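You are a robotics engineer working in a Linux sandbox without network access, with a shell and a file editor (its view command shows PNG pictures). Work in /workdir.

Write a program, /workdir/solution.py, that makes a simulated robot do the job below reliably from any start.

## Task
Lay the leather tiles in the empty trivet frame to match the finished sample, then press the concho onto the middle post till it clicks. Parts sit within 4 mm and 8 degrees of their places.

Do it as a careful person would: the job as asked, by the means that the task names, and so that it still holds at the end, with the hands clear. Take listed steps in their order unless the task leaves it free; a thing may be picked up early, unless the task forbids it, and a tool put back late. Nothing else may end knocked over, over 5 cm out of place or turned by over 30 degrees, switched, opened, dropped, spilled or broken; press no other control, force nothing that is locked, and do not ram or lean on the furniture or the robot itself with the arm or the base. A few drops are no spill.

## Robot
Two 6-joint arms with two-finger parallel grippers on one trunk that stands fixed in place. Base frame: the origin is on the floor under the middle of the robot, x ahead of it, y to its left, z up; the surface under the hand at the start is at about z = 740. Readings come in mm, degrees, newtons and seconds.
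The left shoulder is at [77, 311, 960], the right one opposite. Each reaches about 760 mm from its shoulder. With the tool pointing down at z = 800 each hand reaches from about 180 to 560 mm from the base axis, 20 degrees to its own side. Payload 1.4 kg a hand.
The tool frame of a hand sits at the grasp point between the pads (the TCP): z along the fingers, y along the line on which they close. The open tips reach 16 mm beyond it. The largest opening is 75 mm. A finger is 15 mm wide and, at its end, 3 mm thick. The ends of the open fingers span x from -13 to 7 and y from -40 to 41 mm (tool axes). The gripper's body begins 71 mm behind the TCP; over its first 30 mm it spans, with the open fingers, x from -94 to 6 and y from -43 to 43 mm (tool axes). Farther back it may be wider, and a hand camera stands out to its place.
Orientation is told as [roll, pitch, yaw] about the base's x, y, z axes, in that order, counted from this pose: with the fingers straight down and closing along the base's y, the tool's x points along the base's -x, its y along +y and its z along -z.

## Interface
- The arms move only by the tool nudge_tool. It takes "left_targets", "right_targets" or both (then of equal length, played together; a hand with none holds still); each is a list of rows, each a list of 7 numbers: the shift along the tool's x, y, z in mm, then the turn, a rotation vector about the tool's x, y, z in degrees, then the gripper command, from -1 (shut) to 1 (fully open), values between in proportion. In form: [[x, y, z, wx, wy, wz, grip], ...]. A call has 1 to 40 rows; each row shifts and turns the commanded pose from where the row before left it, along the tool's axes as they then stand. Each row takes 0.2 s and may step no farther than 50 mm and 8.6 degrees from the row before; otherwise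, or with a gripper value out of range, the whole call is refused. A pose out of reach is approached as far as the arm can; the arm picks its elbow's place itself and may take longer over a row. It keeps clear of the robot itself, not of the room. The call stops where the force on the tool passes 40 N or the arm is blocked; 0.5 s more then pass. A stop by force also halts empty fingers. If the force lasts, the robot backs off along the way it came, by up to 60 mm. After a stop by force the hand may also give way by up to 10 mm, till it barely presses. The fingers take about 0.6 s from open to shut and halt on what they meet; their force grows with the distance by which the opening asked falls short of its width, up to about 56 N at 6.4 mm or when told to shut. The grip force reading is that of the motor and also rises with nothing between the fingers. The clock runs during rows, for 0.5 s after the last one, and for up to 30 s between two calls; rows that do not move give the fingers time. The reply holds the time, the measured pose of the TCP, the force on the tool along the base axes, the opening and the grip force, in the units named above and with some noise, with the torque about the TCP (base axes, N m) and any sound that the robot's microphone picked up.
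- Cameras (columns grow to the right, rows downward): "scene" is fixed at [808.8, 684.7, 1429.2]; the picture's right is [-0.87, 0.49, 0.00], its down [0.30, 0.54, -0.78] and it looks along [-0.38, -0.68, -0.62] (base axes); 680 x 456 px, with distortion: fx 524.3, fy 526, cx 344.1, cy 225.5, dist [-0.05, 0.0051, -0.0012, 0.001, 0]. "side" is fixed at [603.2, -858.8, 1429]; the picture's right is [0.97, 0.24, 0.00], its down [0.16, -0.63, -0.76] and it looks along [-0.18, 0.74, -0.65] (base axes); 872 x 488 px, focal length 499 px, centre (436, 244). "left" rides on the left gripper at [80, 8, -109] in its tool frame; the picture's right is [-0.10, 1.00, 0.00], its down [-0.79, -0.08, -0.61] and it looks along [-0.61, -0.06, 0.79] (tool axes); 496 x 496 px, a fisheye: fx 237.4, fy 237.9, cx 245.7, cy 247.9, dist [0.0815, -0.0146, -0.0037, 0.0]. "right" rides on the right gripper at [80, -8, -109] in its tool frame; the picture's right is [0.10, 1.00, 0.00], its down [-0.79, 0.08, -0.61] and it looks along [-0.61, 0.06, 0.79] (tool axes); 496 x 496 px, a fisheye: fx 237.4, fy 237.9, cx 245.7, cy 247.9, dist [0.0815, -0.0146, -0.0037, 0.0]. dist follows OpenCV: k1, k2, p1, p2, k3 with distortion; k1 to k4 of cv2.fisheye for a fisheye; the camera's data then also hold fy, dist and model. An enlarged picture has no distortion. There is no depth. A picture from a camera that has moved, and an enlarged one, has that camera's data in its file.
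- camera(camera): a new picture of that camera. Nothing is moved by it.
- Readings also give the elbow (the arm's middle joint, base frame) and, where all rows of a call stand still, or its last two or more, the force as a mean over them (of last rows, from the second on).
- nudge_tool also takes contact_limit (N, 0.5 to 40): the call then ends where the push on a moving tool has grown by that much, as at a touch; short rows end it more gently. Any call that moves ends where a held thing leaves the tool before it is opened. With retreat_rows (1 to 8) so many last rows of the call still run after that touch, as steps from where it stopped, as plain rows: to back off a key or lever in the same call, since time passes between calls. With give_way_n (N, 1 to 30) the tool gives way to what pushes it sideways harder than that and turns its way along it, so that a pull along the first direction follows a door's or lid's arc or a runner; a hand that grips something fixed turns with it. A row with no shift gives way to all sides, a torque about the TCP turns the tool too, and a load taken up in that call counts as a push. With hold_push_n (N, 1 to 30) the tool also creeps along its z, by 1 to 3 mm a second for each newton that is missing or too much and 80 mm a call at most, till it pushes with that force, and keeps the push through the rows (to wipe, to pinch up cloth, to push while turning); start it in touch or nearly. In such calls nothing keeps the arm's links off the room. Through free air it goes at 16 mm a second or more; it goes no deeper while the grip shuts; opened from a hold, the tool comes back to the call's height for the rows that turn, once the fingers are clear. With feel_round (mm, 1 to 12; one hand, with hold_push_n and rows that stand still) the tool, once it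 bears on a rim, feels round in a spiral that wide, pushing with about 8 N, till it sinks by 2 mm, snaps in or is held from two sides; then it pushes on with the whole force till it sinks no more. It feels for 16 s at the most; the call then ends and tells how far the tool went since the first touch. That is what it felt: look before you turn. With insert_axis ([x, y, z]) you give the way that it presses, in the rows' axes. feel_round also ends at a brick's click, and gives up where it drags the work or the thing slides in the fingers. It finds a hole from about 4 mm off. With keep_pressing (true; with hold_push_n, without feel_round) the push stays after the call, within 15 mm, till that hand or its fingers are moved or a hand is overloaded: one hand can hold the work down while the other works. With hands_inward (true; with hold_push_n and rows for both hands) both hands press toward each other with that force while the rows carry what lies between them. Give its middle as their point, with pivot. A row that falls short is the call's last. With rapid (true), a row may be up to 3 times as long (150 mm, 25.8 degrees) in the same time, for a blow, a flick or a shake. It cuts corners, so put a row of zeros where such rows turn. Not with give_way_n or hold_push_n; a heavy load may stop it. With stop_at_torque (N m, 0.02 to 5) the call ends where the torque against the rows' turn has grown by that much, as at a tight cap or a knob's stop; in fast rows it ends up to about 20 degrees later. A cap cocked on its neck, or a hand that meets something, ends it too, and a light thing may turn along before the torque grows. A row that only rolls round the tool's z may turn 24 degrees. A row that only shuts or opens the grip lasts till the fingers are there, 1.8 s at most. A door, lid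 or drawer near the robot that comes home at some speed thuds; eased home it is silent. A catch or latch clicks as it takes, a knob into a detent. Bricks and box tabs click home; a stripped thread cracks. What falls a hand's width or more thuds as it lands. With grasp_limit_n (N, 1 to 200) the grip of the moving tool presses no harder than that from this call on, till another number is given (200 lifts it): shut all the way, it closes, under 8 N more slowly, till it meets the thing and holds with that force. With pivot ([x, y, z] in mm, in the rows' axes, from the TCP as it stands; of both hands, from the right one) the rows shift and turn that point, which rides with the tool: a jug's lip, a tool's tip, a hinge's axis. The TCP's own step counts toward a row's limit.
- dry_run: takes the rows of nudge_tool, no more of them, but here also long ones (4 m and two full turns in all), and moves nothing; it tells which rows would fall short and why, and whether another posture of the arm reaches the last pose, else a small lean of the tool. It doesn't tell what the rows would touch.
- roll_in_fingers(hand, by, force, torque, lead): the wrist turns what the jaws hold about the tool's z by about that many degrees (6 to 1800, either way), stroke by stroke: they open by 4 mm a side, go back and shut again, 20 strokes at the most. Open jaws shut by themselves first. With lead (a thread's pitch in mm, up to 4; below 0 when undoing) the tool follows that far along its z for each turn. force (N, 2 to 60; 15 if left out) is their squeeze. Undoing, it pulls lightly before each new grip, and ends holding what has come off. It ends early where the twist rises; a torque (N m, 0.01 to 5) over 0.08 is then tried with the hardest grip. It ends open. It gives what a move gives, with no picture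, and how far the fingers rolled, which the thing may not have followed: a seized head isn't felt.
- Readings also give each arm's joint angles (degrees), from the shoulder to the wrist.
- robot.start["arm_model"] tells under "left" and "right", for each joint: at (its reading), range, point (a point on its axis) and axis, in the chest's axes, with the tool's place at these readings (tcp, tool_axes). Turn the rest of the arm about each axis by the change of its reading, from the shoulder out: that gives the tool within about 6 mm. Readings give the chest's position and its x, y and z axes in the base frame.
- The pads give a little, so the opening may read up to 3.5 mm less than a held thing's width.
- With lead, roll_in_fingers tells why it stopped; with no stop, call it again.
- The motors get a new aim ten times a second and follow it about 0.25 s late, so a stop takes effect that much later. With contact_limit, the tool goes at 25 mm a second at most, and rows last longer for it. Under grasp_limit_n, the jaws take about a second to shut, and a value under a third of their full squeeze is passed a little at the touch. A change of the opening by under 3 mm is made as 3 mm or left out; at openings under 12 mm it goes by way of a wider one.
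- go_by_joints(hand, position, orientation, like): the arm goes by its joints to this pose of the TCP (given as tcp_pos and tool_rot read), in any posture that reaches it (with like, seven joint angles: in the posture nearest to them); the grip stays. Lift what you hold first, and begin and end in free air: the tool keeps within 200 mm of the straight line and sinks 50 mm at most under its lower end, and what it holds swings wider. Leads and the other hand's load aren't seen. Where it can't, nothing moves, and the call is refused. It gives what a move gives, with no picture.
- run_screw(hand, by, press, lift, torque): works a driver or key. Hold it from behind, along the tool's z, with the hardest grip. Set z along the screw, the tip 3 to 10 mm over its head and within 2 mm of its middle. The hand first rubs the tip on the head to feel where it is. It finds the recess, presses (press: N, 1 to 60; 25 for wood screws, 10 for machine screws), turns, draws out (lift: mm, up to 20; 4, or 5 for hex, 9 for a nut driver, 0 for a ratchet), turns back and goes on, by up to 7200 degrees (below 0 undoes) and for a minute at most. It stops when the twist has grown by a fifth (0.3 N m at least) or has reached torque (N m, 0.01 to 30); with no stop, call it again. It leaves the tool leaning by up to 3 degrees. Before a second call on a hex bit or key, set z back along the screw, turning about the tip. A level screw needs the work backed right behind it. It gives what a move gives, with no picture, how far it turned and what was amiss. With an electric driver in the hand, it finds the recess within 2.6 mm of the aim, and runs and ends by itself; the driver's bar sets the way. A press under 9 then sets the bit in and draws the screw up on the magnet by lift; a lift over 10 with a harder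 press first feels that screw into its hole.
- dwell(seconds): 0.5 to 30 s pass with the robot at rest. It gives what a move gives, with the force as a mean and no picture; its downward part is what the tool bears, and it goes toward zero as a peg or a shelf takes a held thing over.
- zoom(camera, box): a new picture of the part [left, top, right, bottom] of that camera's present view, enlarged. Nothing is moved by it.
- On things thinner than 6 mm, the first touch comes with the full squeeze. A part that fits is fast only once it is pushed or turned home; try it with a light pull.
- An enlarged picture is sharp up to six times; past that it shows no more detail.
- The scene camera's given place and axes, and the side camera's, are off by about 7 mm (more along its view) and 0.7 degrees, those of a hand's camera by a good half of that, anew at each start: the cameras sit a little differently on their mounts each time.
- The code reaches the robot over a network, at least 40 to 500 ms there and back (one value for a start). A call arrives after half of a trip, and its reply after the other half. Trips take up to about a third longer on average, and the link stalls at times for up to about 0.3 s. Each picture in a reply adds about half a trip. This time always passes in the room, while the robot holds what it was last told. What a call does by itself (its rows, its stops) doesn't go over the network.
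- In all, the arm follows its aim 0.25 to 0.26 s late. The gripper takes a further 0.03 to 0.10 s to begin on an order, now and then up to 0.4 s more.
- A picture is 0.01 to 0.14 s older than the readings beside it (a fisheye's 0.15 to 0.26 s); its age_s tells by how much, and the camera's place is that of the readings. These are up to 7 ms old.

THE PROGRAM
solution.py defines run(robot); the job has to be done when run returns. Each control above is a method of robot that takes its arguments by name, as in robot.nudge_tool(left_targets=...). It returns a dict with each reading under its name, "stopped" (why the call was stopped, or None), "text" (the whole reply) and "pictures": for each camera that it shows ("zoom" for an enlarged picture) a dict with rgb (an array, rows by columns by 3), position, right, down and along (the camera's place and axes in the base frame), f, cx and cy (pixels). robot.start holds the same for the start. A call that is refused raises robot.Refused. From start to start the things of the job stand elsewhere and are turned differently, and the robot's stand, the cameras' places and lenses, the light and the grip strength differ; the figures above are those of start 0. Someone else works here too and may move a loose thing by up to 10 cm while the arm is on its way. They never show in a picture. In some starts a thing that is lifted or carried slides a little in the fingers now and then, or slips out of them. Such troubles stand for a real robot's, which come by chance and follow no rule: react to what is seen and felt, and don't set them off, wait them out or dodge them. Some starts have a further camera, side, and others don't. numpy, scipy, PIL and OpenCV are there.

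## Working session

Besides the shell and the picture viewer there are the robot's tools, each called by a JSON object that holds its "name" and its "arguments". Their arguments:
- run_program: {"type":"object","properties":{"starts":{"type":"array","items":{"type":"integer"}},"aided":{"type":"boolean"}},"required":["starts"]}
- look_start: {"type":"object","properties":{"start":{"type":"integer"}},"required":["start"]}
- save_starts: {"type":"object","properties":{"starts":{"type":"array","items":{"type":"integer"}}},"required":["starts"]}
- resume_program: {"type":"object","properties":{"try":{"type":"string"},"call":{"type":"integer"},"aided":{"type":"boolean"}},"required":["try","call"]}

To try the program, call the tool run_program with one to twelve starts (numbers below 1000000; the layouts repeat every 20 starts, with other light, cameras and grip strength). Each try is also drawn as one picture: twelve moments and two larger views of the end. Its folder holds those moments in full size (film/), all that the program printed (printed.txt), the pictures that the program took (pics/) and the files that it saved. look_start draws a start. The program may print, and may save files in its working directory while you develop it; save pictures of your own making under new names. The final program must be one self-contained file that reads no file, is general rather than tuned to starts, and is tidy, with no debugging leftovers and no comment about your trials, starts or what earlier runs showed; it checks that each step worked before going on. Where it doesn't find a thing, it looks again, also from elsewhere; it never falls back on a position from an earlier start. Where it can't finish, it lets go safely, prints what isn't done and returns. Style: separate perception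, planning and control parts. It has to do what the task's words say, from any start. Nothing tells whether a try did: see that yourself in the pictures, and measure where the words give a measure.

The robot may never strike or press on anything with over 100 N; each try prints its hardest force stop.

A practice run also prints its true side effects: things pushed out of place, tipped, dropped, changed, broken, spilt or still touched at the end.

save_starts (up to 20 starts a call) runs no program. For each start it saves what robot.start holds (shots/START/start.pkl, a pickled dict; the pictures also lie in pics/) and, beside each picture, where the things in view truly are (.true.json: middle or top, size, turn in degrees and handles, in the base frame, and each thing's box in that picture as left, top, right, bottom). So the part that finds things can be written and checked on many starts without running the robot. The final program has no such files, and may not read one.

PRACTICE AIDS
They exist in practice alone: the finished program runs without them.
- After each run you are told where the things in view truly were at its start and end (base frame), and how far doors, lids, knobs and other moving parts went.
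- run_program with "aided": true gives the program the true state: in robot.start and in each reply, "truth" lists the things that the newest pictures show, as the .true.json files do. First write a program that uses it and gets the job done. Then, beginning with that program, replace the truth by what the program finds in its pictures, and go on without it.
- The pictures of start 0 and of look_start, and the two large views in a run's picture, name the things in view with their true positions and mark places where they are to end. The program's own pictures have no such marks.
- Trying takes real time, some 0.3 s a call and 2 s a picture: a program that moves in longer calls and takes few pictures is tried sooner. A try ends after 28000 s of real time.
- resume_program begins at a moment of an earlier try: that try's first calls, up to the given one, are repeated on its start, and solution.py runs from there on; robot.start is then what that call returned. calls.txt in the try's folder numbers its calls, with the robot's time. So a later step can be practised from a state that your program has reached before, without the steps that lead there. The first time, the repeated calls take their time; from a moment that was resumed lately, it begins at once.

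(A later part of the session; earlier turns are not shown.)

```bash
cd /workdir && sed -n 1,520p solution.py
```

```text
"""Lays the leather tiles in the trivet frame like the sample and presses the concho on.

Lengths are in mm and angles in degrees. Poses are 4 x 4 matrices. The arms' readings are only
roughly true, so all close work is steered by the hand cameras: the tiles' stitches, the frame's
rim and the fingertips are measured in the same camera.
"""
import collections
import contextlib
import functools
import itertools
from dataclasses import dataclass, replace

import cv2
import numpy as np
from scipy.optimize import least_squares, linear_sum_assignment, minimize
from scipy.sparse.csgraph import connected_components
from scipy.spatial import cKDTree
from scipy.spatial.transform import Rotation

# ======================================================================================
# Geometry
# ======================================================================================

FINGERS_DOWN = np.diag([-1.0, 1.0, -1.0])
WAYS = np.column_stack([np.cos(np.arange(16) * np.pi / 8), np.sin(np.arange(16) * np.pi / 8)])


def pose(rotation=None, position=(0, 0, 0)):
    result = np.eye(4)
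    if rotation is not None:
        result[:3, :3] = rotation
    result[:3, 3] = position
    return result


def inverse(place):
    return pose(place[:3, :3].T, -place[:3, :3].T @ place[:3, 3])


def turn(vector):
    return cv2.Rodrigues(np.radians(np.asarray(vector, float)))[0]


def turn_of(rotation):
    return np.degrees(Rotation.from_matrix(rotation).as_rotvec())


def nearest_rotation(matrix):
    left, _, right = np.linalg.svd(matrix)
    return left @ right


def shift(x=0.0, y=0.0, z=0.0):
    return pose(position=(x, y, z))


def upright(x, y, z, yaw=0.0):
    return pose(turn([0, 0, yaw]), (x, y, z))


def motion(vector):
    """The pose that a shift and a rotation vector, six numbers, stand for."""
    return pose(turn(vector[3:]), vector[:3])


def leaning(yaw, pitch):
    """The tool's rotation with the fingers down, swung forward by pitch and turned by yaw."""
    return turn([0, 0, yaw]) @ turn([0, -pitch, 0]) @ FINGERS_DOWN


def between(first, second):
    """The shift and the rotation vector that lead from one pose to another, in the first's axes."""
    step = inverse(first) @ second
    return np.concatenate([step[:3, 3], turn_of(step[:3, :3])])


def carry(place, points):
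    return np.asarray(points, float) @ place[:3, :3].T + place[:3, 3]


def at_height(points, z=0.0):
    points = np.asarray(points, float)
    return np.column_stack([points[:, :2], np.broadcast_to(z, len(points))])


def yaw_of(place):
    return np.degrees(np.arctan2(place[1, 0], place[0, 0]))


def tilt_of(place):
    return np.degrees(np.arccos(np.clip(place[2, 2], -1, 1)))


def levelled(place, z=None):
    return upright(place[0, 3], place[1, 3], place[2, 3] if z is None else z, yaw_of(place))


def wrap(angle, period=360.0):
    return (angle + period / 2) % period - period / 2


def headings(angles):
    return np.column_stack([np.cos(np.radians(angles)), np.sin(np.radians(angles))])


def apart(first, second):
    """How far two poses' origins are from each other, seen from above."""
    return float(np.hypot(*(first[:2, 3] - second[:2, 3])))


def square(half):
    return np.array([[half, half], [-half, half], [-half, -half], [half, -half]], float)


# ======================================================================================
# The parts
# ======================================================================================

CELL = 45.0                          # side of a square or diamond of the pattern
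FIELD = CELL * (1 + 0.5 ** 0.5)      # half width of the pattern
JOINT = 0.6                          # a tile's edge lies this far inside its cell
SEAM = 3.6                           # and its stitches this far
STITCH_PITCH = 3.6
CORNER_RADIUS = 1.5
TILE_THICKNESS, CORK_THICKNESS = 11.0, 7.0
LOOSE_TOP = 760.0                    # expected height of the top of a tile on the board
FRAME_RISE = 8.2                     # a laid tile's top is this much higher
RIM_INNER, RIM_OUTER, RIM_ROUNDING = 77.6, 90.1, 1.3
RIM_TOP, RIM_FOOT, POST_TOP = -3.8, -19.2, 9.8     # in the frame, 0 is the laid tiles' top
POST_RADIUS = 2.5
BOARD = LOOSE_TOP - TILE_THICKNESS
SAMPLE_HALF_WIDTH = 105.0
CONCHO_RADIUS = 12.0
CONCHO_RINGS = CONCHO_RADIUS * np.array([[0.8, -0.033], [0.9, 0], [1, -0.085]])    # radius, height
CONCHO_THICKNESS = 6.6               # from the crest of its border down
CONCHO_TOP = 762.0                   # expected height of that crest where it lies ready
CONCHO_SEAT = 7.2                    # its height in the frame once it is home
CONCHO_CATCH = 8.3                   # and on the post before it clicks


class Shape:
    """A kind of tile. Its axes sit on its top, in the point that is equally far from all sides."""

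    def __init__(self, name, sides, radius, symmetry, thread, thickness=TILE_THICKNESS):
        self.name, self.symmetry, self.thread, self.thickness = name, symmetry, thread, thickness
        self.normals = headings(sides)
        self.seam = radius - SEAM
        self.edge = radius - JOINT
        self.loop = self.corners(self.seam)
        self.outline = self.corners(self.edge)
        cores = self.corners(self.edge - CORNER_RADIUS)
        self.border = cores[(WAYS @ cores.T).argmax(1)] + CORNER_RADIUS * WAYS
        lengths = np.linalg.norm(self.loop - np.roll(self.loop, 1, 0), axis=1)
        self.stitches = lengths.sum() / STITCH_PITCH

    def corners(self, radius):
        pairs = zip(self.normals, np.roll(self.normals, -1, 0))
        return np.array([np.linalg.solve([a, b], [radius, radius]) for a, b in pairs])

    def beyond(self, points, radius):
        """How far points lie outside each side of the shape, if that is drawn with this radius."""
        return points[..., :2] @ self.normals.T - radius


DIAMOND = Shape('diamond', [67.5, 112.5, 247.5, 292.5], CELL * 0.5 ** 1.5, 180, +1)
SQUARE = Shape('square', [0, 90, 180, 270], CELL / 2, 90, +1)
TRIANGLE = Shape('triangle', [45, 180, 315], CELL * (1 - 0.5 ** 0.5), 360, -1)
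SHAPES = (DIAMOND, SQUARE, TRIANGLE)
CORK = 'cork'                        # the colour of a tile that lies face down
CONCHO = Shape('concho', range(0, 360, 15), CONCHO_RADIUS + JOINT, 15, 0, CONCHO_THICKNESS)


@dataclass(eq=False)
class Part:
    """A tile or the concho, or a place for one."""
    shape: Shape
    pose: np.ndarray
    colour: str = ''
    quality: float = 0.0

    def is_like(self, other):
        return self.shape is other.shape and self.colour == other.colour

    def placed(self, place):
        return Part(self.shape, place, self.colour, self.quality)

    def symmetries(self):
        return [self.pose @ upright(0, 0, 0, yaw) for yaw in range(0, 360, self.shape.symmetry)]

    def pose_near(self, place):
        """Of the poses that leave the tile looking the same, the one turned most like another."""
        return max(self.symmetries(), key=lambda own: own[:3, 0] @ place[:3, 0])


def pattern():
    """The sixteen places of the eight-pointed star, in the frame's axes."""
    star = [Part(DIAMOND, upright(0, 0, 0, 22.5 + 45 * k) @ shift(CELL * np.cos(np.pi / 8)))
            for k in range(8)]
    quarters = [upright(0, 0, 0, 90 * k) for k in range(4)]
    corner, side = FIELD - CELL / 2, FIELD - TRIANGLE.seam - SEAM
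    return (star + [Part(SQUARE, quarter @ shift(corner, corner)) for quarter in quarters]
            + [Part(TRIANGLE, quarter @ upright(side, 0, 0, 180)) for quarter in quarters])



# ======================================================================================
# The arms
# ======================================================================================

JOINTS = [0, 1, 3, 4, 5, 6]          # the entries of the readings that are real joints
HOME = np.array([0.0, 0.0, 90.0, 90.0, 90.0, 0.0])   # arm straight ahead, fingers down
LEAST_ELBOW = 17.0                   # any straighter, and the arm has no reach to spare
FULL_OPENING = 75.0
TIP = 16.0                           # the fingers end this far beyond the TCP
TIP_HALF_WIDTH = 5.0


class Arm:
    """Kinematics: a turntable, three parallel joints, and a wrist of two crossing axes."""

    def __init__(self, start, side):
        model = start['arm_model'][side]
        chest = pose(np.array(start['chest axes']).T, start['chest position'])
        self.low, self.high = np.array(model['range'])[JOINTS].T
        self.low[2] = LEAST_ELBOW
        self.at = np.array(model['at'])[JOINTS]
        self.points = carry(chest, np.array(model['point'])[JOINTS])
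        axes = np.array(model['axis'])[JOINTS] @ chest[:3, :3].T
        self.axes = axes / np.linalg.norm(axes, axis=1)[:, None]
        self.tool = chest @ pose(nearest_rotation(np.array(model['tool_axes']).T), model['tcp'])
        self.points, axes, self.tool = self.links(HOME)
        self.axes, self.at = np.rint(axes), HOME
        self.base = self.points[0, :2]
        self.wrist = np.array([self.points[5, 0], self.base[1], self.points[4, 2]])

    def links(self, joints):
        """A point and the axis of each joint, and the tool's pose."""
        moved, points, axes = np.eye(4), [], []
        for point, axis, angle in zip(self.points, self.axes, joints - self.at):
            points.append(carry(moved, point))
            axes.append(moved[:3, :3] @ axis)
            rotation = turn(axis * angle)
            moved = moved @ pose(rotation, point - rotation @ point)
        return np.array(points), np.array(axes), moved @ self.tool

    def forward(self, joints):
        return self.links(joints)[2]

    def solve(self, target):
        """The joint angles, elbow up, for a pose of the tool; None if the arm is too short."""
        moved = target @ inverse(self.tool)
        wrist = carry(moved, self.wrist)
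        x, y = wrist[:2] - self.base
        swing = np.arctan2(y, x)
        rest = turn([0, 0, -np.degrees(swing)]) @ moved[:3, :3]
        pitch = np.arctan2(rest[0, 2], rest[2, 2])
        lean = -np.arcsin(np.clip(rest[1, 2], -1, 1))
        roll = np.arctan2(rest[1, 0], rest[1, 1])
        shoulder, elbow, hinge, home = (p[2] + 1j * p[0] for p in (*self.points[1:4], self.wrist))
        upper, fore = elbow - shoulder, hinge - elbow
        goal = wrist[2] + 1j * (self.base[0] + np.hypot(x, y))
        goal = goal - (home - hinge) * np.exp(1j * pitch) - shoulder
        cosine = (abs(goal) ** 2 - abs(upper) ** 2 - abs(fore) ** 2) / (2 * abs(upper * fore))
        if abs(cosine) > 1:
            return None
        bend = np.arccos(cosine) - np.angle(fore / upper)
        lift = np.angle(goal / (upper + fore * np.exp(1j * bend)))
        angles = np.degrees([swing, lift, bend, pitch - lift - bend, lean, roll])
        return HOME + wrap(angles) * self.axes.sum(1)

    def slack(self, joints):
        """How many degrees the joints are from their nearest end; the elbow's count half."""
        if joints is None:
            return -np.inf
        return min(((joints - self.low) / [1, 1, 2, 1, 1, 1]).min(), (self.high - joints).min())


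def read_pose(reply, side):
    rotation = Rotation.from_euler('xyz', reply[side + '_tool_rot'], degrees=True).as_matrix()
    return pose(rotation @ FINGERS_DOWN, reply[side + '_tcp_pos'])


def read_camera(data):
    axes = np.array([data['right'], data['down'], data['along']]).T
    return pose(nearest_rotation(axes), data['position'])


class TrueArm:
    """An arm as it truly stands: its base, its joints' zeros and its camera are a little off."""

    SPREAD = np.array([10, 4, 12, 0.3, 1.0, 0.3, 0.3, 1.0, 0.3, 4, 2, 3, 0.4, 0.4, 0.4])
    PIVOT = np.array([400.0, 0.0, 800.0])

    def __init__(self, start, side):
        self.ideal = Arm(start, side)
        self.given_mount = inverse(read_pose(start, side)) @ read_camera(start['pictures'][side])
        self.tip_mount = self.given_mount
        self.set_errors(np.zeros(len(self.SPREAD)))

    def set_errors(self, errors):
        self.errors, self.zeros = errors, errors[6:12]
        self.stand = shift(*self.PIVOT) @ motion(errors[:6]) @ shift(*-self.PIVOT)
        tips = shift(TIP_HALF_WIDTH, 0, TIP)
        self.mount = tips @ pose(turn(errors[12:])) @ inverse(tips) @ self.tip_mount

    def set_tip_mount(self, mount):
        self.tip_mount = mount
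        self.set_errors(self.errors)

    def tool(self, joints):
        return self.stand @ self.ideal.forward(joints + self.zeros)

    def camera(self, joints):
        return self.tool(joints) @ self.mount

    def joints_for(self, tool):
        joints = self.ideal.solve(inverse(self.stand) @ tool)
        return None if joints is None else joints - self.zeros

    def slack(self, tool):
        return self.ideal.slack(self.joints_for(tool))

    def gradients(self, joints, point):
        """How a point and the axes that ride with the camera move with each of the errors."""
        points, axes, tool = self.ideal.links(joints + self.zeros)
        tips = self.stand @ tool @ shift(TIP_HALF_WIDTH, 0, TIP)
        points = np.vstack([[self.PIVOT] * 3, carry(self.stand, points), [tips[:3, 3]] * 3])
        axes = np.vstack([np.eye(3), axes @ self.stand[:3, :3].T, tips[:3, :3].T])
        turning = np.hstack([np.cross(axes, point - points) * np.pi / 180, axes])
        return np.vstack([np.eye(3, 6), turning]).T


@dataclass
class Sighting:
    """A thing's pose in the axes of an arm's camera, and its height if it lies level."""
    arm: TrueArm
    joints: np.ndarray
    seen: np.ndarray
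    thing: object
    height: float = None

    def place(self):
        return self.arm.camera(self.joints) @ self.seen


def calibrate(arms, sightings):
    """Finds the arms' errors that make all sightings of level things agree."""
    sightings = [sighting for sighting in sightings if sighting.height is not None]
    marks = {sighting.thing: levelled(sighting.place(), sighting.height) for sighting in sightings}
    things, size = list(marks), len(TrueArm.SPREAD)
    spread = np.concatenate([*[TrueArm.SPREAD] * len(arms), [1e3] * 3 * len(things)])
    noise = np.array([1.0, 1.0, 0.6, 0.4, 0.4, 0.35])
    for tolerance in (60.0, 20.0, 8.0, 5.0, 5.0):
        state = np.concatenate([*[arm.errors for arm in arms], np.zeros(3 * len(things))])
        system, pull = np.diag(spread ** -2.0), state * spread ** -2.0
        for sighting in sightings:
            place, due = sighting.place(), marks[sighting.thing]
            misfit = np.concatenate([(place - due)[:3, 3], turn_of(place[:3, :3] @ due[:3, :3].T)])
            rows = np.hstack([sighting.arm.gradients(sighting.joints, place[:3, 3]),
                              -np.eye(6)[:, [0, 1, 5]]])
            misfit, rows = misfit / noise, rows / noise[:, None]
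            weight = 1 / (1 + misfit @ misfit / tolerance ** 2) ** 2
            columns = np.r_[size * arms.index(sighting.arm) + np.arange(size),
                            size * len(arms) + 3 * things.index(sighting.thing) + np.arange(3)]
            system[np.ix_(columns, columns)] += weight * rows.T @ rows
            pull[columns] += weight * rows.T @ misfit
        state = state - np.linalg.solve(system, pull)
        for index, arm in enumerate(arms):
            arm.set_errors(state[index * size:(index + 1) * size])
        for thing, (x, y, yaw) in zip(things, state[size * len(arms):].reshape(-1, 3)):
            marks[thing] = shift(x, y) @ marks[thing] @ upright(0, 0, 0, yaw)


# ======================================================================================
# Perception
# ======================================================================================

class Picture:
    """A camera picture with the pose that its camera is believed to have had."""

    def __init__(self, data, camera_pose, joints=None):
        self.rgb = np.ascontiguousarray(data['rgb'], np.uint8)
        self.pose, self.joints = camera_pose, joints
        self.focal = np.array([data['f'], data.get('fy', data['f'])])
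        self.centre = np.array([data['cx'], data['cy']]) - 0.5
        self.fisheye = data['dist'] if data.get('model') == 'fisheye' else None

    def grey(self):
        return self.rgb.astype(np.float32) @ np.float32([0.35, 0.5, 0.15])

    def tones(self):
        """Each pixel's brightness, and its yellowness, which tells pale wood from the rim."""
        colours = cv2.GaussianBlur(self.rgb.astype(np.float32), (0, 0), 1.3)
        return np.dstack([cv2.GaussianBlur(self.grey(), (0, 0), 0.7),
                          np.log(colours + 8) @ np.float32([-0.5, 1, -0.5])])

    def pixels(self, points):
        """Where points, given in the camera's axes, show."""
        side, depth = points[..., :2], points[..., 2]
        if self.fisheye is None:
            scale = 1 / np.maximum(depth, 1e-3)
        else:
            radius = np.hypot(side[..., 0], side[..., 1]) + 1e-9
            angle = np.arctan2(radius, depth)
            scale = angle * np.polyval([*self.fisheye[::-1], 1], angle ** 2) / radius
        return self.centre + self.focal * side * scale[..., None]

    def rays(self, pixels):
        """The lines of sight, in the camera's axes, of pixels of an enlarged picture."""
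        return at_height((pixels - self.centre) / self.focal, 1.0)

    def inside(self, pixels, border=2):
        size = np.array(self.rgb.shape[1::-1])
        return ((pixels >= border) & (pixels <= size - 1 - border)).all(-1)

    def sample(self, pixels, image=None):
        pixels = np.clip(pixels, -10, 10000).astype(np.float32)
        return cv2.remap(self.rgb if image is None else image, pixels[..., 0], pixels[..., 1],
                         cv2.INTER_CUBIC, borderMode=cv2.BORDER_REPLICATE)

    def top_view(self, plane, low, high, step, image=None):
        """The picture redrawn on a patch of a pose's xy plane (rows: x), and what of it is seen."""
        local = (inverse(self.pose) @ plane).astype(np.float32)
        xs, ys = (np.arange(a, b, step, dtype=np.float32) for a, b in zip(low, high))
        points = xs[:, None, None] * local[:3, 0] + ys[None, :, None] * local[:3, 1] + local[:3, 3]
        pixels = self.pixels(points)
        return self.sample(pixels, image), self.inside(pixels)

    def footprint(self, plane, reach):
        """The bounds of what an enlarged picture shows of a plane within reach of its origin."""
        corners = (square(0.5) + 0.5) * self.rgb.shape[1::-1]
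        points, _ = meet(inverse(plane) @ self.pose, self.rays(corners))
        return np.maximum(points[:, :2].min(0), -reach), np.minimum(points[:, :2].max(0), reach)


def meet(camera, rays, height=0.0):
    """Where the rays of a camera meet a level plane, and their slopes (run per unit of rise)."""
    directions = rays @ camera[:3, :3].T
    slopes = directions / np.minimum(directions[:, 2:], -0.05)
    return camera[:3, 3] + slopes * np.reshape(height - camera[2, 3], (-1, 1)), slopes


def line_gradients(points, slopes, normals):
    """How the distances of met points from lines change as the thing with the lines moves."""
    lever = np.column_stack([normals, -(normals * slopes[:, :2]).sum(1)])
    return -np.hstack([lever, np.cross(points, lever) * np.pi / 180])


@dataclass
class Stitches:
    """Lines of sight to stitches (camera axes), their thread (+1 light, -1 dark), their ground."""
    rays: np.ndarray
    thread: np.ndarray
    ground: np.ndarray

    def __getitem__(self, which):
        return Stitches(self.rays[which], self.thread[which], self.ground[which])

    def __len__(self):
        return len(self.thread)


def find_stitches(picture, plane, reach):
    """Finds small light and dark dashes near a plane, within reach of its origin."""
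    step = 0.25
    low, high = picture.footprint(plane, reach)
    if (high - low).min() < 10:
        return Stitches(np.zeros((0, 3)), np.zeros(0), np.zeros((0, 3)))
    view, seen = picture.top_view(plane, low, high, step, np.log(picture.grey() + 15) * 85 - 228)
    view = cv2.GaussianBlur(view, (0, 0), 1.2)
    ground = cv2.medianBlur(np.clip(view, 0, 255).astype(np.uint8), 17).astype(np.float32)
    relief = view - cv2.GaussianBlur(ground, (0, 0), 1.5)
    seen = cv2.erode(seen.astype(np.uint8), np.ones((17, 17)), borderValue=0) > 0
    ring = np.rint(7 * WAYS).astype(int)
    patch = np.array(list(itertools.product(range(-5, 6), repeat=2)))
    patch = patch[np.hypot(*patch.T) < 5.6]
    spots, threads = [], []
    for thread in (1, -1):
        signal = relief * thread
        smooth = cv2.GaussianBlur(signal, (0, 0), 1.3)
        peaks = np.argwhere((smooth >= cv2.dilate(smooth, np.ones((9, 9)))) & (smooth > 4) & seen)
        drop = (thread * (view[tuple(peaks.T)] - view[tuple((peaks[:, None] + ring).T)])).min(0)
        clear = drop > np.maximum(0.3 * signal[tuple(peaks.T)], 4)
        peaks, drop = peaks[clear], drop[clear]
        if len(peaks):
            strongest = [drop[near].max() for near in cKDTree(peaks).query_ball_point(peaks, 32)]
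            peaks = peaks[drop > 0.35 * np.array(strongest)]
        weights = signal[tuple((peaks[:, None] + patch).T)].T
        weights = np.maximum(weights - 0.5 * signal[tuple(peaks.T)][:, None], 0)
        spots.append(peaks + weights @ patch / weights.sum(1)[:, None])
        threads.append(np.full(len(peaks), thread))
    rays = carry(inverse(picture.pose) @ plane, at_height(low + step * np.vstack(spots)))
    grounds = np.zeros((0, 3))
    if len(rays):
        beside = rays[:, None] + at_height(ring * step) @ plane[:3, :3].T @ picture.pose[:3, :3]
        grounds = np.median(picture.sample(picture.pixels(beside)), axis=1)
    return Stitches(rays / np.linalg.norm(rays, axis=1)[:, None], np.concatenate(threads), grounds)


def seam_offsets(shape, camera, rays):
    """For a camera in a tile's axes: rays' offsets from the seam, gradients, corner distances."""
    points, slopes = meet(camera, rays)
    offsets = shape.beyond(points, shape.seam)
    ranked = np.sort(offsets, axis=1)
    gradients = line_gradients(points, slopes, shape.normals[offsets.argmax(1)])
    return ranked[:, -1], gradients, -ranked[:, -2]


def fit_tile(shape, guess, camera, stitches, scales=(2, 1, 0.5, 0.25, 0.12, 0.08, 0.08)):
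    """Fits a tile's seam to stitches in all six degrees of freedom. Returns it and its stitches."""
    rays, place = stitches.rays, guess
    trust = np.diag([0, 0, 0, 1.5e-4, 1.5e-4, 0])       # seen head-on, a tile hardly shows its tilt
    for scale in scales:
        offsets, gradients, corner = seam_offsets(shape, inverse(place) @ camera, rays)
        weights = (stitches.thread == shape.thread) / (1 + (offsets / scale) ** 2) ** 2
        weights = weights * np.where(corner > 1.5, 1, 0.3 * (scale > 0.3))
        damping = np.diag([0.01, 0.01, 0.03, 0.01, 0.01, 0.002]) * scale ** 2
        weighted = gradients.T * weights
        place = place @ motion(-np.linalg.solve(weighted @ gradients + damping + trust,
```

```bash
cd /workdir && sed -n 520,1000p solution.py
```

```text
        place = place @ motion(-np.linalg.solve(weighted @ gradients + damping + trust,
                                                weighted @ offsets + trust @ between(guess, place)))
    local = inverse(place) @ camera
    offsets, _, corner = seam_offsets(shape, local, rays)
    own = (np.abs(offsets) < np.where(corner > 1.5, 0.22, 0.6)) & (stitches.thread == shape.thread)
    sides = shape.beyond(meet(local, rays[own])[0], shape.seam).argmax(1)
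    counts = np.bincount(sides, minlength=len(shape.normals))
    quality = own.sum() / shape.stitches if counts.min() >= 2 and local[2, 3] > 20 else 0.0
    colour = colour_of(shape, stitches.ground[own]) if quality else ''
    return Part(shape, place, colour, quality), own


def colour_of(shape, grounds):
    if shape is not DIAMOND:
        return ''
    red, green, blue = np.median(grounds, axis=0)
    return 'red' if red > 0.6 * green + 0.4 * blue + 0.08 * red else 'teal'


def first_guesses(shape, points):
    """Places and turns of a shape, in the plane, that suit a loop of points best."""
    yaws = np.arange(0, shape.symmetry, 7.5)
    sides = np.degrees(np.arctan2(shape.normals[:, 1], shape.normals[:, 0]))
    guesses = []
    for yaw in yaws:
        normals = headings(sides + yaw)
        reach = points @ normals.T
        extent = np.sort(reach, axis=0)[-3]
        *centre, radius = np.linalg.lstsq(at_height(normals, 1.0), extent, rcond=None)[0]
        misfit = np.abs((reach - normals @ centre).max(1) - radius)
        guesses.append((np.minimum(misfit, 2.5).mean() + 0.2 * abs(radius - shape.seam),
                        centre, yaw, radius / shape.seam))
    return sorted(guesses, key=lambda guess: guess[0])[:2]


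def find_tiles(stitches, camera, height):
    """Finds all tiles whose stitches are seen, lying roughly level at about this height."""
    points, _ = meet(camera, stitches.rays, height)
    tiles, free = [], np.ones(len(points), bool)
    for link, thread in itertools.product((5.2, 9.0), (1, -1)):
        chosen = np.flatnonzero(free & (stitches.thread == thread))
        if len(chosen) < 15:
            continue
        tree = cKDTree(points[chosen])
        _, labels = connected_components(tree.sparse_distance_matrix(tree, link), directed=False)
        for label in np.flatnonzero(np.bincount(labels) >= 15):
            loop = points[chosen[labels == label], :2]
            if np.ptp(loop, axis=0).max() > 95:
                continue
            near = np.flatnonzero(free & (np.hypot(*(points[:, :2] - loop.mean(0)).T) < 50))
            fits = []
            for shape in (shape for shape in SHAPES if shape.thread == thread):
                for misfit, centre, yaw, size in first_guesses(shape, loop):
                    if misfit < 2.2 and 0.7 < size < 1.4:
                        spot = camera[:3, 3] + ([*centre, height] - camera[:3, 3]) / size
                        scales = (2, 2, 1.5, 1, 1, 0.5, 0.5, 0.25, 0.15, 0.1, 0.1)
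                        fits.append(fit_tile(shape, upright(*spot, yaw), camera, stitches[near],
                                             scales))
            fits = [fit for fit in fits if fit[0].quality > 0.6 and tilt_of(fit[0].pose) < 42]
            if fits:
                tile, own = max(fits, key=lambda fit: fit[0].quality - tilt_of(fit[0].pose) / 300)
                tiles.append(tile)
                free[near[own]] = False
    return tiles


def find_standing(picture, point):
    """Finds tiles that stand on edge near a point, with their faces toward the camera."""
    x, y = picture.pose[:2, 3] - point[:2]
    tiles = []
    for side in (0, -20, 20, -40, 40):
        plane = upright(*point, np.degrees(np.arctan2(y, x)) + side) @ pose(turn([0, 90, 0]))
        stitches = find_stitches(picture, plane, 150)
        tiles += [tile.placed(plane @ tile.pose)
                  for tile in find_tiles(stitches, inverse(plane) @ picture.pose, 0)]
    return [tile for tile in tiles if abs(tilt_of(tile.pose) - 90) < 15 and tile.quality > 0.7]


def match_tile(picture, shape, guess):
    """Measures a tile that is close to a guessed pose; its quality is 0 if it isn't there."""
    stitches = find_stitches(picture, guess, 55)
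    fits = [fit_tile(shape, guess, picture.pose, stitches)[0]]
    if fits[0].quality < 0.6:
        fits += find_tiles(stitches, picture.pose, guess[2, 3])
    fits = [fit.placed(fit.pose_near(guess)) for fit in fits
            if fit.shape is shape and np.linalg.norm((fit.pose - guess)[:3, 3]) < 12]
    return max(fits, key=lambda fit: fit.quality, default=Part(shape, guess))


def fit_patch(shape, unlike, centre, flank, step):
    """Lays a shape's outline round a patch, near a pixel of a map of how unlike it things are.

    The sides that face the camera show too, and widen the patch by the flank. Returns how well
    the outline fits, its pixel, its yaw, and some pixels well within it.
    """
    offsets = centre + np.array(list(itertools.product(range(-30, 31, 2), repeat=2)))
    fits = []
    for yaw in range(0, shape.symmetry, 2):
        rotation = turn([0, 0, -yaw])[:2, :2]
        outline, normals = shape.outline @ rotation, shape.normals @ rotation
        along = np.linspace(np.roll(outline, 1, 0), outline, 14)[2:-2]
        edge = along + flank * (normals @ flank > 0)[:, None]
        inner, outer, within = (np.rint(points.reshape(-1, 2) / step).astype(int) for points in (
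            edge - 1.4 * normals, edge + 1.4 * normals, np.linspace(0.2 * along, 0.8 * along, 9)))
        rise = np.subtract(*(unlike[tuple((ring + offsets[:, None]).T)] for ring in (outer, inner)))
        score = (np.tanh(np.maximum(rise / 0.025, -0.5)) + 0.1 * np.minimum(rise, 0.2)).mean(0)
        pixel = offsets[score.argmax()]
        fits.append((score.max(), pixel, yaw, tuple((pixel + within).T)))
    return max(fits, key=lambda fit: fit[0])


def find_overturned(picture, plane, reach, shapes, faintest=0.016):
    """Finds a tile with its cork side up in a plane: a tan, blotchy patch of the right outline."""
    step, window, margin = 0.7, np.ones((15, 15)), 130
    low, high = picture.footprint(plane, reach)
    if not shapes or low.max() > -10 or high.min() < 10:
        return []
    low = low - margin * step
    view, seen = picture.top_view(plane, low, high + margin * step, step)
    view = cv2.GaussianBlur(np.log(view.astype(np.float32) + 8), (0, 0), 1.0)
    hues = view - 0.85 * view.mean(2, keepdims=True)
    red, green, blue = cv2.split(view)
    tan = seen & (abs(red - green - 0.27) < 0.13) & (green - blue > 0.25) & (green > 3.8)
    plain = cv2.erode(tan.astype(np.uint8), window) * (
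        cv2.morphologyEx(green, cv2.MORPH_GRADIENT, window) < 0.32)
    blotches = cv2.morphologyEx(green, cv2.MORPH_BLACKHAT, np.ones((7, 7)))
    blotchy = cv2.GaussianBlur(np.minimum(blotches, 0.03) * plain, (0, 0), 5)
    blotchy -= cv2.blur(blotchy, (71, 71))
    peaks = (blotchy >= cv2.dilate(blotchy, np.ones((41, 41)))) & (blotchy > 0.004)
    peaks = np.argwhere(peaks[margin:-margin, margin:-margin]) + margin
    seeds = [np.rint(-low / step).astype(int), *peaks[np.argsort(-blotchy[tuple(peaks.T)])[:7]]]
    camera, tiles = (inverse(plane) @ picture.pose)[:3, 3], []
    for seed, shape in itertools.product(seeds, shapes):
        cork = hues[seed[0] - 5:seed[0] + 6, seed[1] - 5:seed[1] + 6].mean((0, 1))
        unlike = np.where(seen, np.linalg.norm(hues - cork, axis=2), 0)
        flank = np.clip(CORK_THICKNESS * (camera[:2] - low - step * seed) / camera[2], -15, 15)
        quality, pixel, yaw, within = fit_patch(shape, unlike, seed, flank, step)
        if (quality > 0.85 and np.percentile(blotches[within], 75) > faintest
                and np.ptp(np.percentile(green[within], [3, 97])) < 0.6):
            tiles.append(Part(shape, plane @ upright(*low + step * pixel, 0, yaw), CORK, quality))
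    return sorted(tiles, key=lambda tile: -tile.quality)[:1]


def settled(tile, camera, height):
    """A tile moved along its line of sight, of which its distance is least sure, to lie level."""
    spot, _ = meet(camera, carry(inverse(camera), [tile.pose[:3, 3]]), height)
    return tile.placed(upright(*spot[0], yaw_of(tile.pose)))


def hidden_by(tile, camera, rays):
    """Which of a camera's rays pass through a tile, or close by it."""
    local = inverse(tile.pose) @ camera
    gaps = [tile.shape.beyond(meet(local, rays, depth)[0], tile.shape.edge).max(1)
            for depth in np.linspace(0, -tile.shape.thickness, 4)]
    return np.min(gaps, axis=0) < 2.5


def read_sample(stitches, camera, raised):
    """Finds the pattern that some raised tiles belong to. Returns its pose and its colours."""
    slots = pattern()
    for tile, slot in itertools.product(raised, (slots[0], slots[1], slots[8], slots[12])):
        for place in tile.symmetries() if tile.shape is slot.shape else ():
            centre = place @ inverse(slot.pose)
            centre = centre @ upright(0, 0, 0, -90 * round(yaw_of(centre) / 90))
            fits = [fit_tile(other.shape, centre @ other.pose, camera, stitches)[0]
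                    for other in slots]
            found = [fit.quality > 0.45 and apart(fit.pose, centre @ other.pose) < 8
                     for fit, other in zip(fits, slots)]
            if all(found[:8]) and sum(found[8:]) >= 5:
                return centre, [fit.colour for fit in fits]
    return None


def spot_frame(picture):
    """Looks for a dark square rim with pale wood on both sides. Returns a score and its pose."""
    step, reach = 2.0, 380.0
    ahead = picture.pose[:3, 3] + 150 * picture.pose[:3, 2]
    best = (-np.inf, None)
    for yaw in np.arange(-45, 45, 3.0):
        plane = upright(*ahead[:2], LOOSE_TOP + FRAME_RISE + RIM_TOP, yaw)
        view, seen = picture.top_view(plane, [-reach] * 2, [reach] * 2, step, picture.grey())
        view = np.where(seen & (view > 8), np.log(np.maximum(view, 0) + 15), 0).astype(np.float32)
        sides = []
        for axis, sign in itertools.product((0, 1), (1, -1)):
            bands = cv2.blur(view, (64, 3) if axis == 0 else (3, 64))
            inner, rim, outer = (np.roll(bands, -sign * round(radius / step), axis)
                                 for radius in (66, 84, 106))
            sides.append(np.minimum(inner, outer) - np.where(rim > 2.5, rim, 10))
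        score = np.sort(sides, axis=0)[:2].mean(0)
        row, column = np.unravel_index(score.argmax(), score.shape)
        if score.max() > best[0]:
            best = (score.max(), plane @ shift(row * step - reach, column * step - reach, -RIM_TOP))
    return best


def rim_lines(camera):
    """The rim's edges that stand against pale wood from here: normal, radius, height, rounding."""
    lines, crest = [], (RIM_TOP - RIM_ROUNDING, RIM_ROUNDING)
    for normal in SQUARE.normals:
        out = camera[:2, 3] @ normal
        if out < RIM_OUTER - 3:
            lines.append((*normal, RIM_OUTER - RIM_ROUNDING, *crest))
        elif out > RIM_OUTER + 15:
            lines.append((*normal, RIM_OUTER, RIM_FOOT, 0))
        if out > RIM_INNER + 3:
            lines.append((*-normal, -RIM_INNER - RIM_ROUNDING, *crest))
        elif out < RIM_INNER - 15:
            lines.append((*-normal, -RIM_INNER, -TILE_THICKNESS, 0))
    return np.array(lines)


def trace_rim(picture, camera, reach, covers):
    """Finds points of the rim's edges near where they are due. Returns their lines and rays."""
    lines = rim_lines(camera)
    along = np.tile(np.arange(-70, 71, 2.0), len(lines))
    lines = np.repeat(lines, len(along) // len(lines), axis=0)
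    normals = at_height(lines[:, :2])
    tangents = np.cross([0, 0, 1], normals)
    due = at_height(normals * (lines[:, 2] + lines[:, 4])[:, None] + tangents * along[:, None],
                    lines[:, 3] + 0.5 * lines[:, 4])
    step, wide = 0.2, 25
    across = step * np.arange(-round(reach / step) - wide, round(reach / step) + wide + 1)
    points = due[:, None] + normals[:, None] * across[:, None]
    pixels = [picture.pixels(carry(inverse(camera), points + side * tangents[:, None]))
              for side in (-0.6, 0, 0.6)]
    profile = np.mean([picture.sample(strip, picture.tones) for strip in pixels], axis=0)
    rim, dark, pale, wood = (profile[:, wide + k:len(across) - wide + k]
                             for k in (-wide, -2, 2, wide))
    rise, borders = (pale - dark)[..., 0], (wood - rim)[..., 1] > 0.04
    index, peak = np.arange(len(due)), (rise * borders)[:, 1:-1].argmax(1) + 1
    before, top, after = (rise[index, peak + k] for k in (-1, 0, 1))
    offset = step * (after - before) / np.maximum(4 * top - 2 * (before + after), 1e-6)
    rays = carry(inverse(camera), due + normals * (across[peak + wide] + offset)[:, None])
    good = (top >= np.maximum(before, after)) & (top > 3 + 0.05 * pale[index, peak, 0])
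    good &= borders[index, peak] & picture.inside(pixels[1]).all(1)
    for tile in covers:
        good &= ~hidden_by(tile, camera, rays)
    return lines[good], rays[good]


def rim_offsets(camera, lines, rays):
    points, slopes = meet(camera, rays, lines[:, 3])
    run = (slopes[:, :2] * lines[:, :2]).sum(1)
    offsets = (points[:, :2] * lines[:, :2]).sum(1) - lines[:, 2] - lines[:, 4] * np.hypot(1, run)
    return offsets, line_gradients(points, slopes, lines[:, :2]), np.hypot(1, run)


@dataclass
class FrameFit:
    """The frame's pose, the laid tiles' poses in it, and how many points bear each side out."""
    pose: np.ndarray
    places: list
    sides: np.ndarray
    stitches: int


def fit_frame(picture, guess, stitches, laid, others, doubt=3.0):
    """Fits the frame, and the tiles that lie flat in it, to a picture; other tiles may cover it."""
    frame, places = guess, [tile.pose for tile in laid]
    due = levelled(guess, LOOSE_TOP + FRAME_RISE)
    trust = np.concatenate([np.array([doubt, doubt, 1.5, 0.4, 0.4, doubt / 3]) ** -2.0,
                            np.full(3 * len(laid), 2.0)])
    for tile in others:
        stitches = stitches[~hidden_by(tile, picture.pose, stitches.rays)]
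    for reach in (2 * doubt, 4, 2, 1.2):
        scale = reach / 4
        covers = laid + [tile.placed(inverse(frame) @ tile.pose) for tile in others]
        lines, rays = trace_rim(picture, inverse(frame) @ picture.pose, reach, covers)
        for _ in range(3):
            camera = inverse(frame) @ picture.pose
            system = np.diag(trust)
            pull = trust * np.concatenate([between(due, frame)] + [
                between(tile.pose, place)[[0, 1, 5]] for tile, place in zip(laid, places)])
            offsets, gradients, stretch = rim_offsets(camera, lines, rays)
            weights = np.where(lines[:, 4] > 0, 1, 0.3) / stretch ** 2
            weights = weights / (1 + (offsets / stretch / scale) ** 2) ** 2
            system[:6, :6] += (gradients.T * weights) @ gradients
            pull[:6] += (gradients.T * weights) @ offsets
            fitting = lines[np.abs(offsets) < 0.4 * stretch]
            sewn = 0
            for index, (tile, place) in enumerate(zip(laid, places)):
                offsets, gradients = laid_offsets(tile.placed(place), camera, stitches)
                weights = 1 / scale ** 2 / (1 + (offsets / scale) ** 2) ** 2
                columns = np.r_[0:6, 6 + 3 * index:9 + 3 * index]
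                system[np.ix_(columns, columns)] += (gradients.T * weights) @ gradients
                pull[columns] += (gradients.T * weights) @ offsets
                sewn += np.sum(np.abs(offsets) < 0.2)
            step = -np.linalg.solve(system, pull)
            frame = frame @ motion(step[:6])
            places = [place @ upright(x, y, 0, yaw)
                      for place, (x, y, yaw) in zip(places, step[6:].reshape(-1, 3))]
    sides = ((fitting[:, :2] * fitting[:, 2:3]) @ SQUARE.normals.T > 1).sum(0)
    return FrameFit(frame, places, sides, sewn)


def search_frame(picture, guess, stitches, laid, others, doubt=3.0):
    """Fits the frame from all round a guess, as seams and edges can pass for their neighbours."""
    fits = [fit_frame(picture, guess @ shift(x, y), stitches, laid, others, doubt)
            for x, y in itertools.product(1.8 * doubt * np.array([0, -1, 1]), repeat=2)]
    best = max(fits, key=lambda fit: fit.sides.sum() + fit.stitches)
    return fit_frame(picture, best.pose, stitches, laid, others)


def laid_offsets(tile, camera, stitches):
    """The offsets of a laid tile's stitches, and their gradients for the frame and for the tile."""
    points, slopes = meet(camera, stitches.rays)
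    beyond = tile.shape.beyond(carry(inverse(tile.pose), points), tile.shape.seam)
    ranked = np.sort(beyond, axis=1)
    own = (np.abs(ranked[:, -1]) < 3) & (ranked[:, -2] < -1.5)
    own &= stitches.thread == tile.shape.thread
    normals = tile.shape.normals[beyond[own].argmax(1)] @ tile.pose[:2, :2].T
    offsets, gradients, _ = seam_offsets(tile.shape, inverse(tile.pose) @ camera,
                                         stitches.rays[own])
    return offsets, np.hstack([line_gradients(points[own], slopes[own], normals),
                               gradients[:, [0, 1, 5]]])


def spot_concho(picture, plane, reach):
    """Looks for a grey disc amid wood or leather. Returns a score and its pose."""
    step = 1.0
    low, high = picture.footprint(plane, reach)
    if (high - low).min() < 40:
        return 0.0, plane
    view, seen = picture.top_view(plane, low, high, step)
    red, green, blue = cv2.split(np.log(cv2.blur(view, (3, 3)).astype(np.float32) + 8))
    colourfulness = np.where(seen, np.hypot(blue - red + 0.1, 1.5 * (green - red + 0.04)), np.nan)
    inside, outside = (np.sort([np.roll(colourfulness, offset, (0, 1))
                                for offset in np.rint(WAYS * radius / step).astype(int)], axis=0)
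                       for radius in (7, 17))
    score = np.where(np.isnan(outside[-1]), 0, np.nan_to_num(outside[2] - inside[-4]))
    spot = low + step * np.array(np.unravel_index(score.argmax(), score.shape))
    return score.max(), plane @ shift(*spot)


def fit_concho(picture, guess, doubt):
    """Fits the rings of the concho's border to a picture. Returns the concho."""
    image = cv2.GaussianBlur(np.log(picture.rgb.astype(np.float32) + 15), (0, 0), 1.0)
    spokes = np.tile(headings(np.arange(0, 360, 6)), (len(CONCHO_RINGS), 1))
    radii, heights = np.repeat(CONCHO_RINGS, len(spokes) // len(CONCHO_RINGS), axis=0).T

    def contrast(place, width, offsets=np.zeros((1, 3)), widening=0.0):
        rings = [at_height(spokes * (radii + widening + side)[:, None], heights) + offsets[:, None]
                 for side in (-width, width)]
        local = inverse(picture.pose) @ place
        inner, outer = (picture.sample(picture.pixels(carry(local, ring)), image) for ring in rings)
        return np.sqrt(np.linalg.norm(outer - inner, axis=-1))

    steps = np.arange(-doubt, doubt + 0.1, 0.35)
    offsets = at_height(list(itertools.product(steps, steps)))
    place = guess @ shift(*offsets[contrast(guess, 0.3, offsets).mean(1).argmax()])
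    sight = (inverse(place) @ picture.pose)[:3, 3]
    ways = np.diag([0.3, 0.3, 0, 2, 2, 0])[:5]
    ways[2, :3] = 2 * sight / np.linalg.norm(sight)
    options = {'initial_simplex': np.eye(6, 5, -1), 'xatol': 0.03, 'fatol': 1e-4}
    for width in (0.4, 0.25, 0.15):
        best = minimize(lambda step: -contrast(place @ motion(step @ ways), width).mean(),
                        np.zeros(5), method='Nelder-Mead', options=options)
        place = place @ motion(best.x @ ways)
    quality = np.mean(contrast(place, 0.15) > 1.15 * contrast(place, 0.15, widening=0.6))
    return Part(CONCHO, place, quality=quality)


def find_fingertip(pictures, inward):
    """The line of sight to a finger's foremost inner corner; inward is +1 if it faces right.

    The pictures show the same dark finger before different grounds.
    """
    red = np.max([picture.rgb[:, ::inward, 0] for picture in pictures], axis=0)
    red = cv2.GaussianBlur(red.astype(np.float32), (0, 0), 1.0)
    dark, light = np.median(red[-60:, 140:220]), np.median(red[:130])
    labels = cv2.connectedComponents((red < 0.6 * dark + 0.4 * light).astype(np.uint8))[1]
    finger = labels == labels[-30, 180]
    top = finger.any(1).argmax()
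    if light < 1.6 * dark or not 40 < top < len(red) - 120:
        return None
    rows, columns = top + np.arange(18, 60), []
    for row in rows:
        edge = np.flatnonzero(finger[row])[-1]
        run = red[row, edge - 5:edge + 7]
        if len(run) < 12 or run[-1] < 1.4 * run[0]:
            return None
        columns.append(edge + 6.5 - np.sum((run - run[0]) / (run[-1] - run[0])))
    line = np.polyfit(rows, columns, 1)
    if np.std(columns - np.polyval(line, rows)) > 0.4 or not 40 < finger[top + 30].sum() < 62:
        return None
    column = np.polyval(line, top)
    corner = [column if inward > 0 else red.shape[1] - 1 - column, top]
    return pictures[0].rays(np.array([corner]))[0]


def mount_from_fingertips(given, rays):
    """The camera's pose on the hand that puts both open fingertips where they were seen."""
    tips = np.array([[TIP_HALF_WIDTH, side * FULL_OPENING / 2, TIP] for side in (-1, 1)])

    def misfit(change):
        points = carry(inverse(given @ motion(change)), tips)
        offsets = (points - rays * points[:, 2:])[:, :2]
        return np.concatenate([offsets.ravel() / 0.1, change[:3] / 5, change[3:] / 0.4])

    return given @ motion(least_squares(misfit, np.zeros(6)).x)



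# ======================================================================================
# Planning
# ======================================================================================

HOVER = 25.0                # a pose is looked at and approached from this far above it
PINCH = 4.1                 # the fingertips take a part this far below its top
SPARE_OPENING = 14.0        # the fingers come down this much wider than what they take
RELEASE_OPENING = 6.0       # and let go by opening this much
ENTRY_GAP = 2.6             # a tile comes down this far from its neighbours, then slides home
PITCHES = (-38, -30, -22, -15, 0, 10, 20, 30, 38, 45)
TUMBLE_FROM, TUMBLE_TO = -38, 51     # the pitches between which a tile is stood on its end
LEAST_SLACK, EASY_SLACK = 2.5, 7.0
VIEW_DISTANCE = 290.0
ROBOT = [(pose(turn([0, 90, 0]), (167, 0, 830)), square(1) * [34, 500], 0),     # its plate
         (shift(60, 300), 48 * WAYS, 1000), (shift(60, -300), 48 * WAYS, 1000)]  # the arms' feet
CROSSING = 230.0            # no hand goes farther than this onto the other one's side


def is_near(part, place, distance, angle):
    miss = between(place.pose, part.pose_near(place.pose))
    return part.is_like(place) and np.hypot(*miss[:2]) < distance and abs(miss[5]) < angle


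@dataclass(eq=False)
class Frame:
    pose: np.ndarray


class Bench:
    """What is known of the things on the table."""

    def __init__(self):
        self.loose = []         # tiles that are still to be laid, in the base frame
        self.slots = pattern()
        self.laid = {}          # for each filled slot its tile, in the frame's axes
        self.frame = self.sample = None
        self.concho = None      # where it lies, in the base frame
        self.seat = Part(CONCHO, shift(z=CONCHO_SEAT))
        self.spots = []         # places on the board that a tile was taken from
        self.leeway = 0.0       # how much of the safe distance from the robot is given up

    def open_slots(self):
        return [slot for slot in self.slots if slot not in self.laid]

    def is_on_sample(self, place):
        return (self.sample is not None
                and np.abs((inverse(self.sample) @ place)[:2, 3]).max() < FIELD + 10)

    def is_on_frame(self, place, margin=0.0):
        return (self.frame is not None
                and np.abs((inverse(self.frame.pose) @ place)[:2, 3]).max() < RIM_OUTER + margin)

    def is_laid(self, tile):
        """Whether a tile, given in the base frame, is one of those known to lie in the frame."""
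        return any(laid.is_like(tile) and apart(self.frame.pose @ laid.pose, tile.pose) < 9
                   and tile.pose[2, 3] < self.frame.pose[2, 3] + 7 for laid in self.laid.values())

    def slot_of(self, tile):
        """The slot that a tile, given in the frame's axes, lies flat in, if any."""
        if not -6.0 < tile.pose[2, 3] < 2.5 or tilt_of(tile.pose) > 3.5:
            return None
        return next((slot for slot in self.slots if is_near(tile, slot, 10.0, 7.5)), None)

    def amiss(self, distance):
        """The slots whose tiles are missing, or lie more than some distance from their places."""
        return [slot for slot in self.slots
                if slot not in self.laid or not is_near(self.laid[slot], slot, distance, 8.0)]

    def lacking(self):
        """The shapes of the open slots that have no known tile."""
        slots = self.open_slots()
        return {slot.shape for slot in slots
                if sum(map(slot.is_like, self.loose)) < sum(map(slot.is_like, slots))}

    def overturned(self):
        return [tile for tile in self.loose if tile.colour == CORK and tile.shape in self.lacking()]

    def forget_phantoms(self):
```

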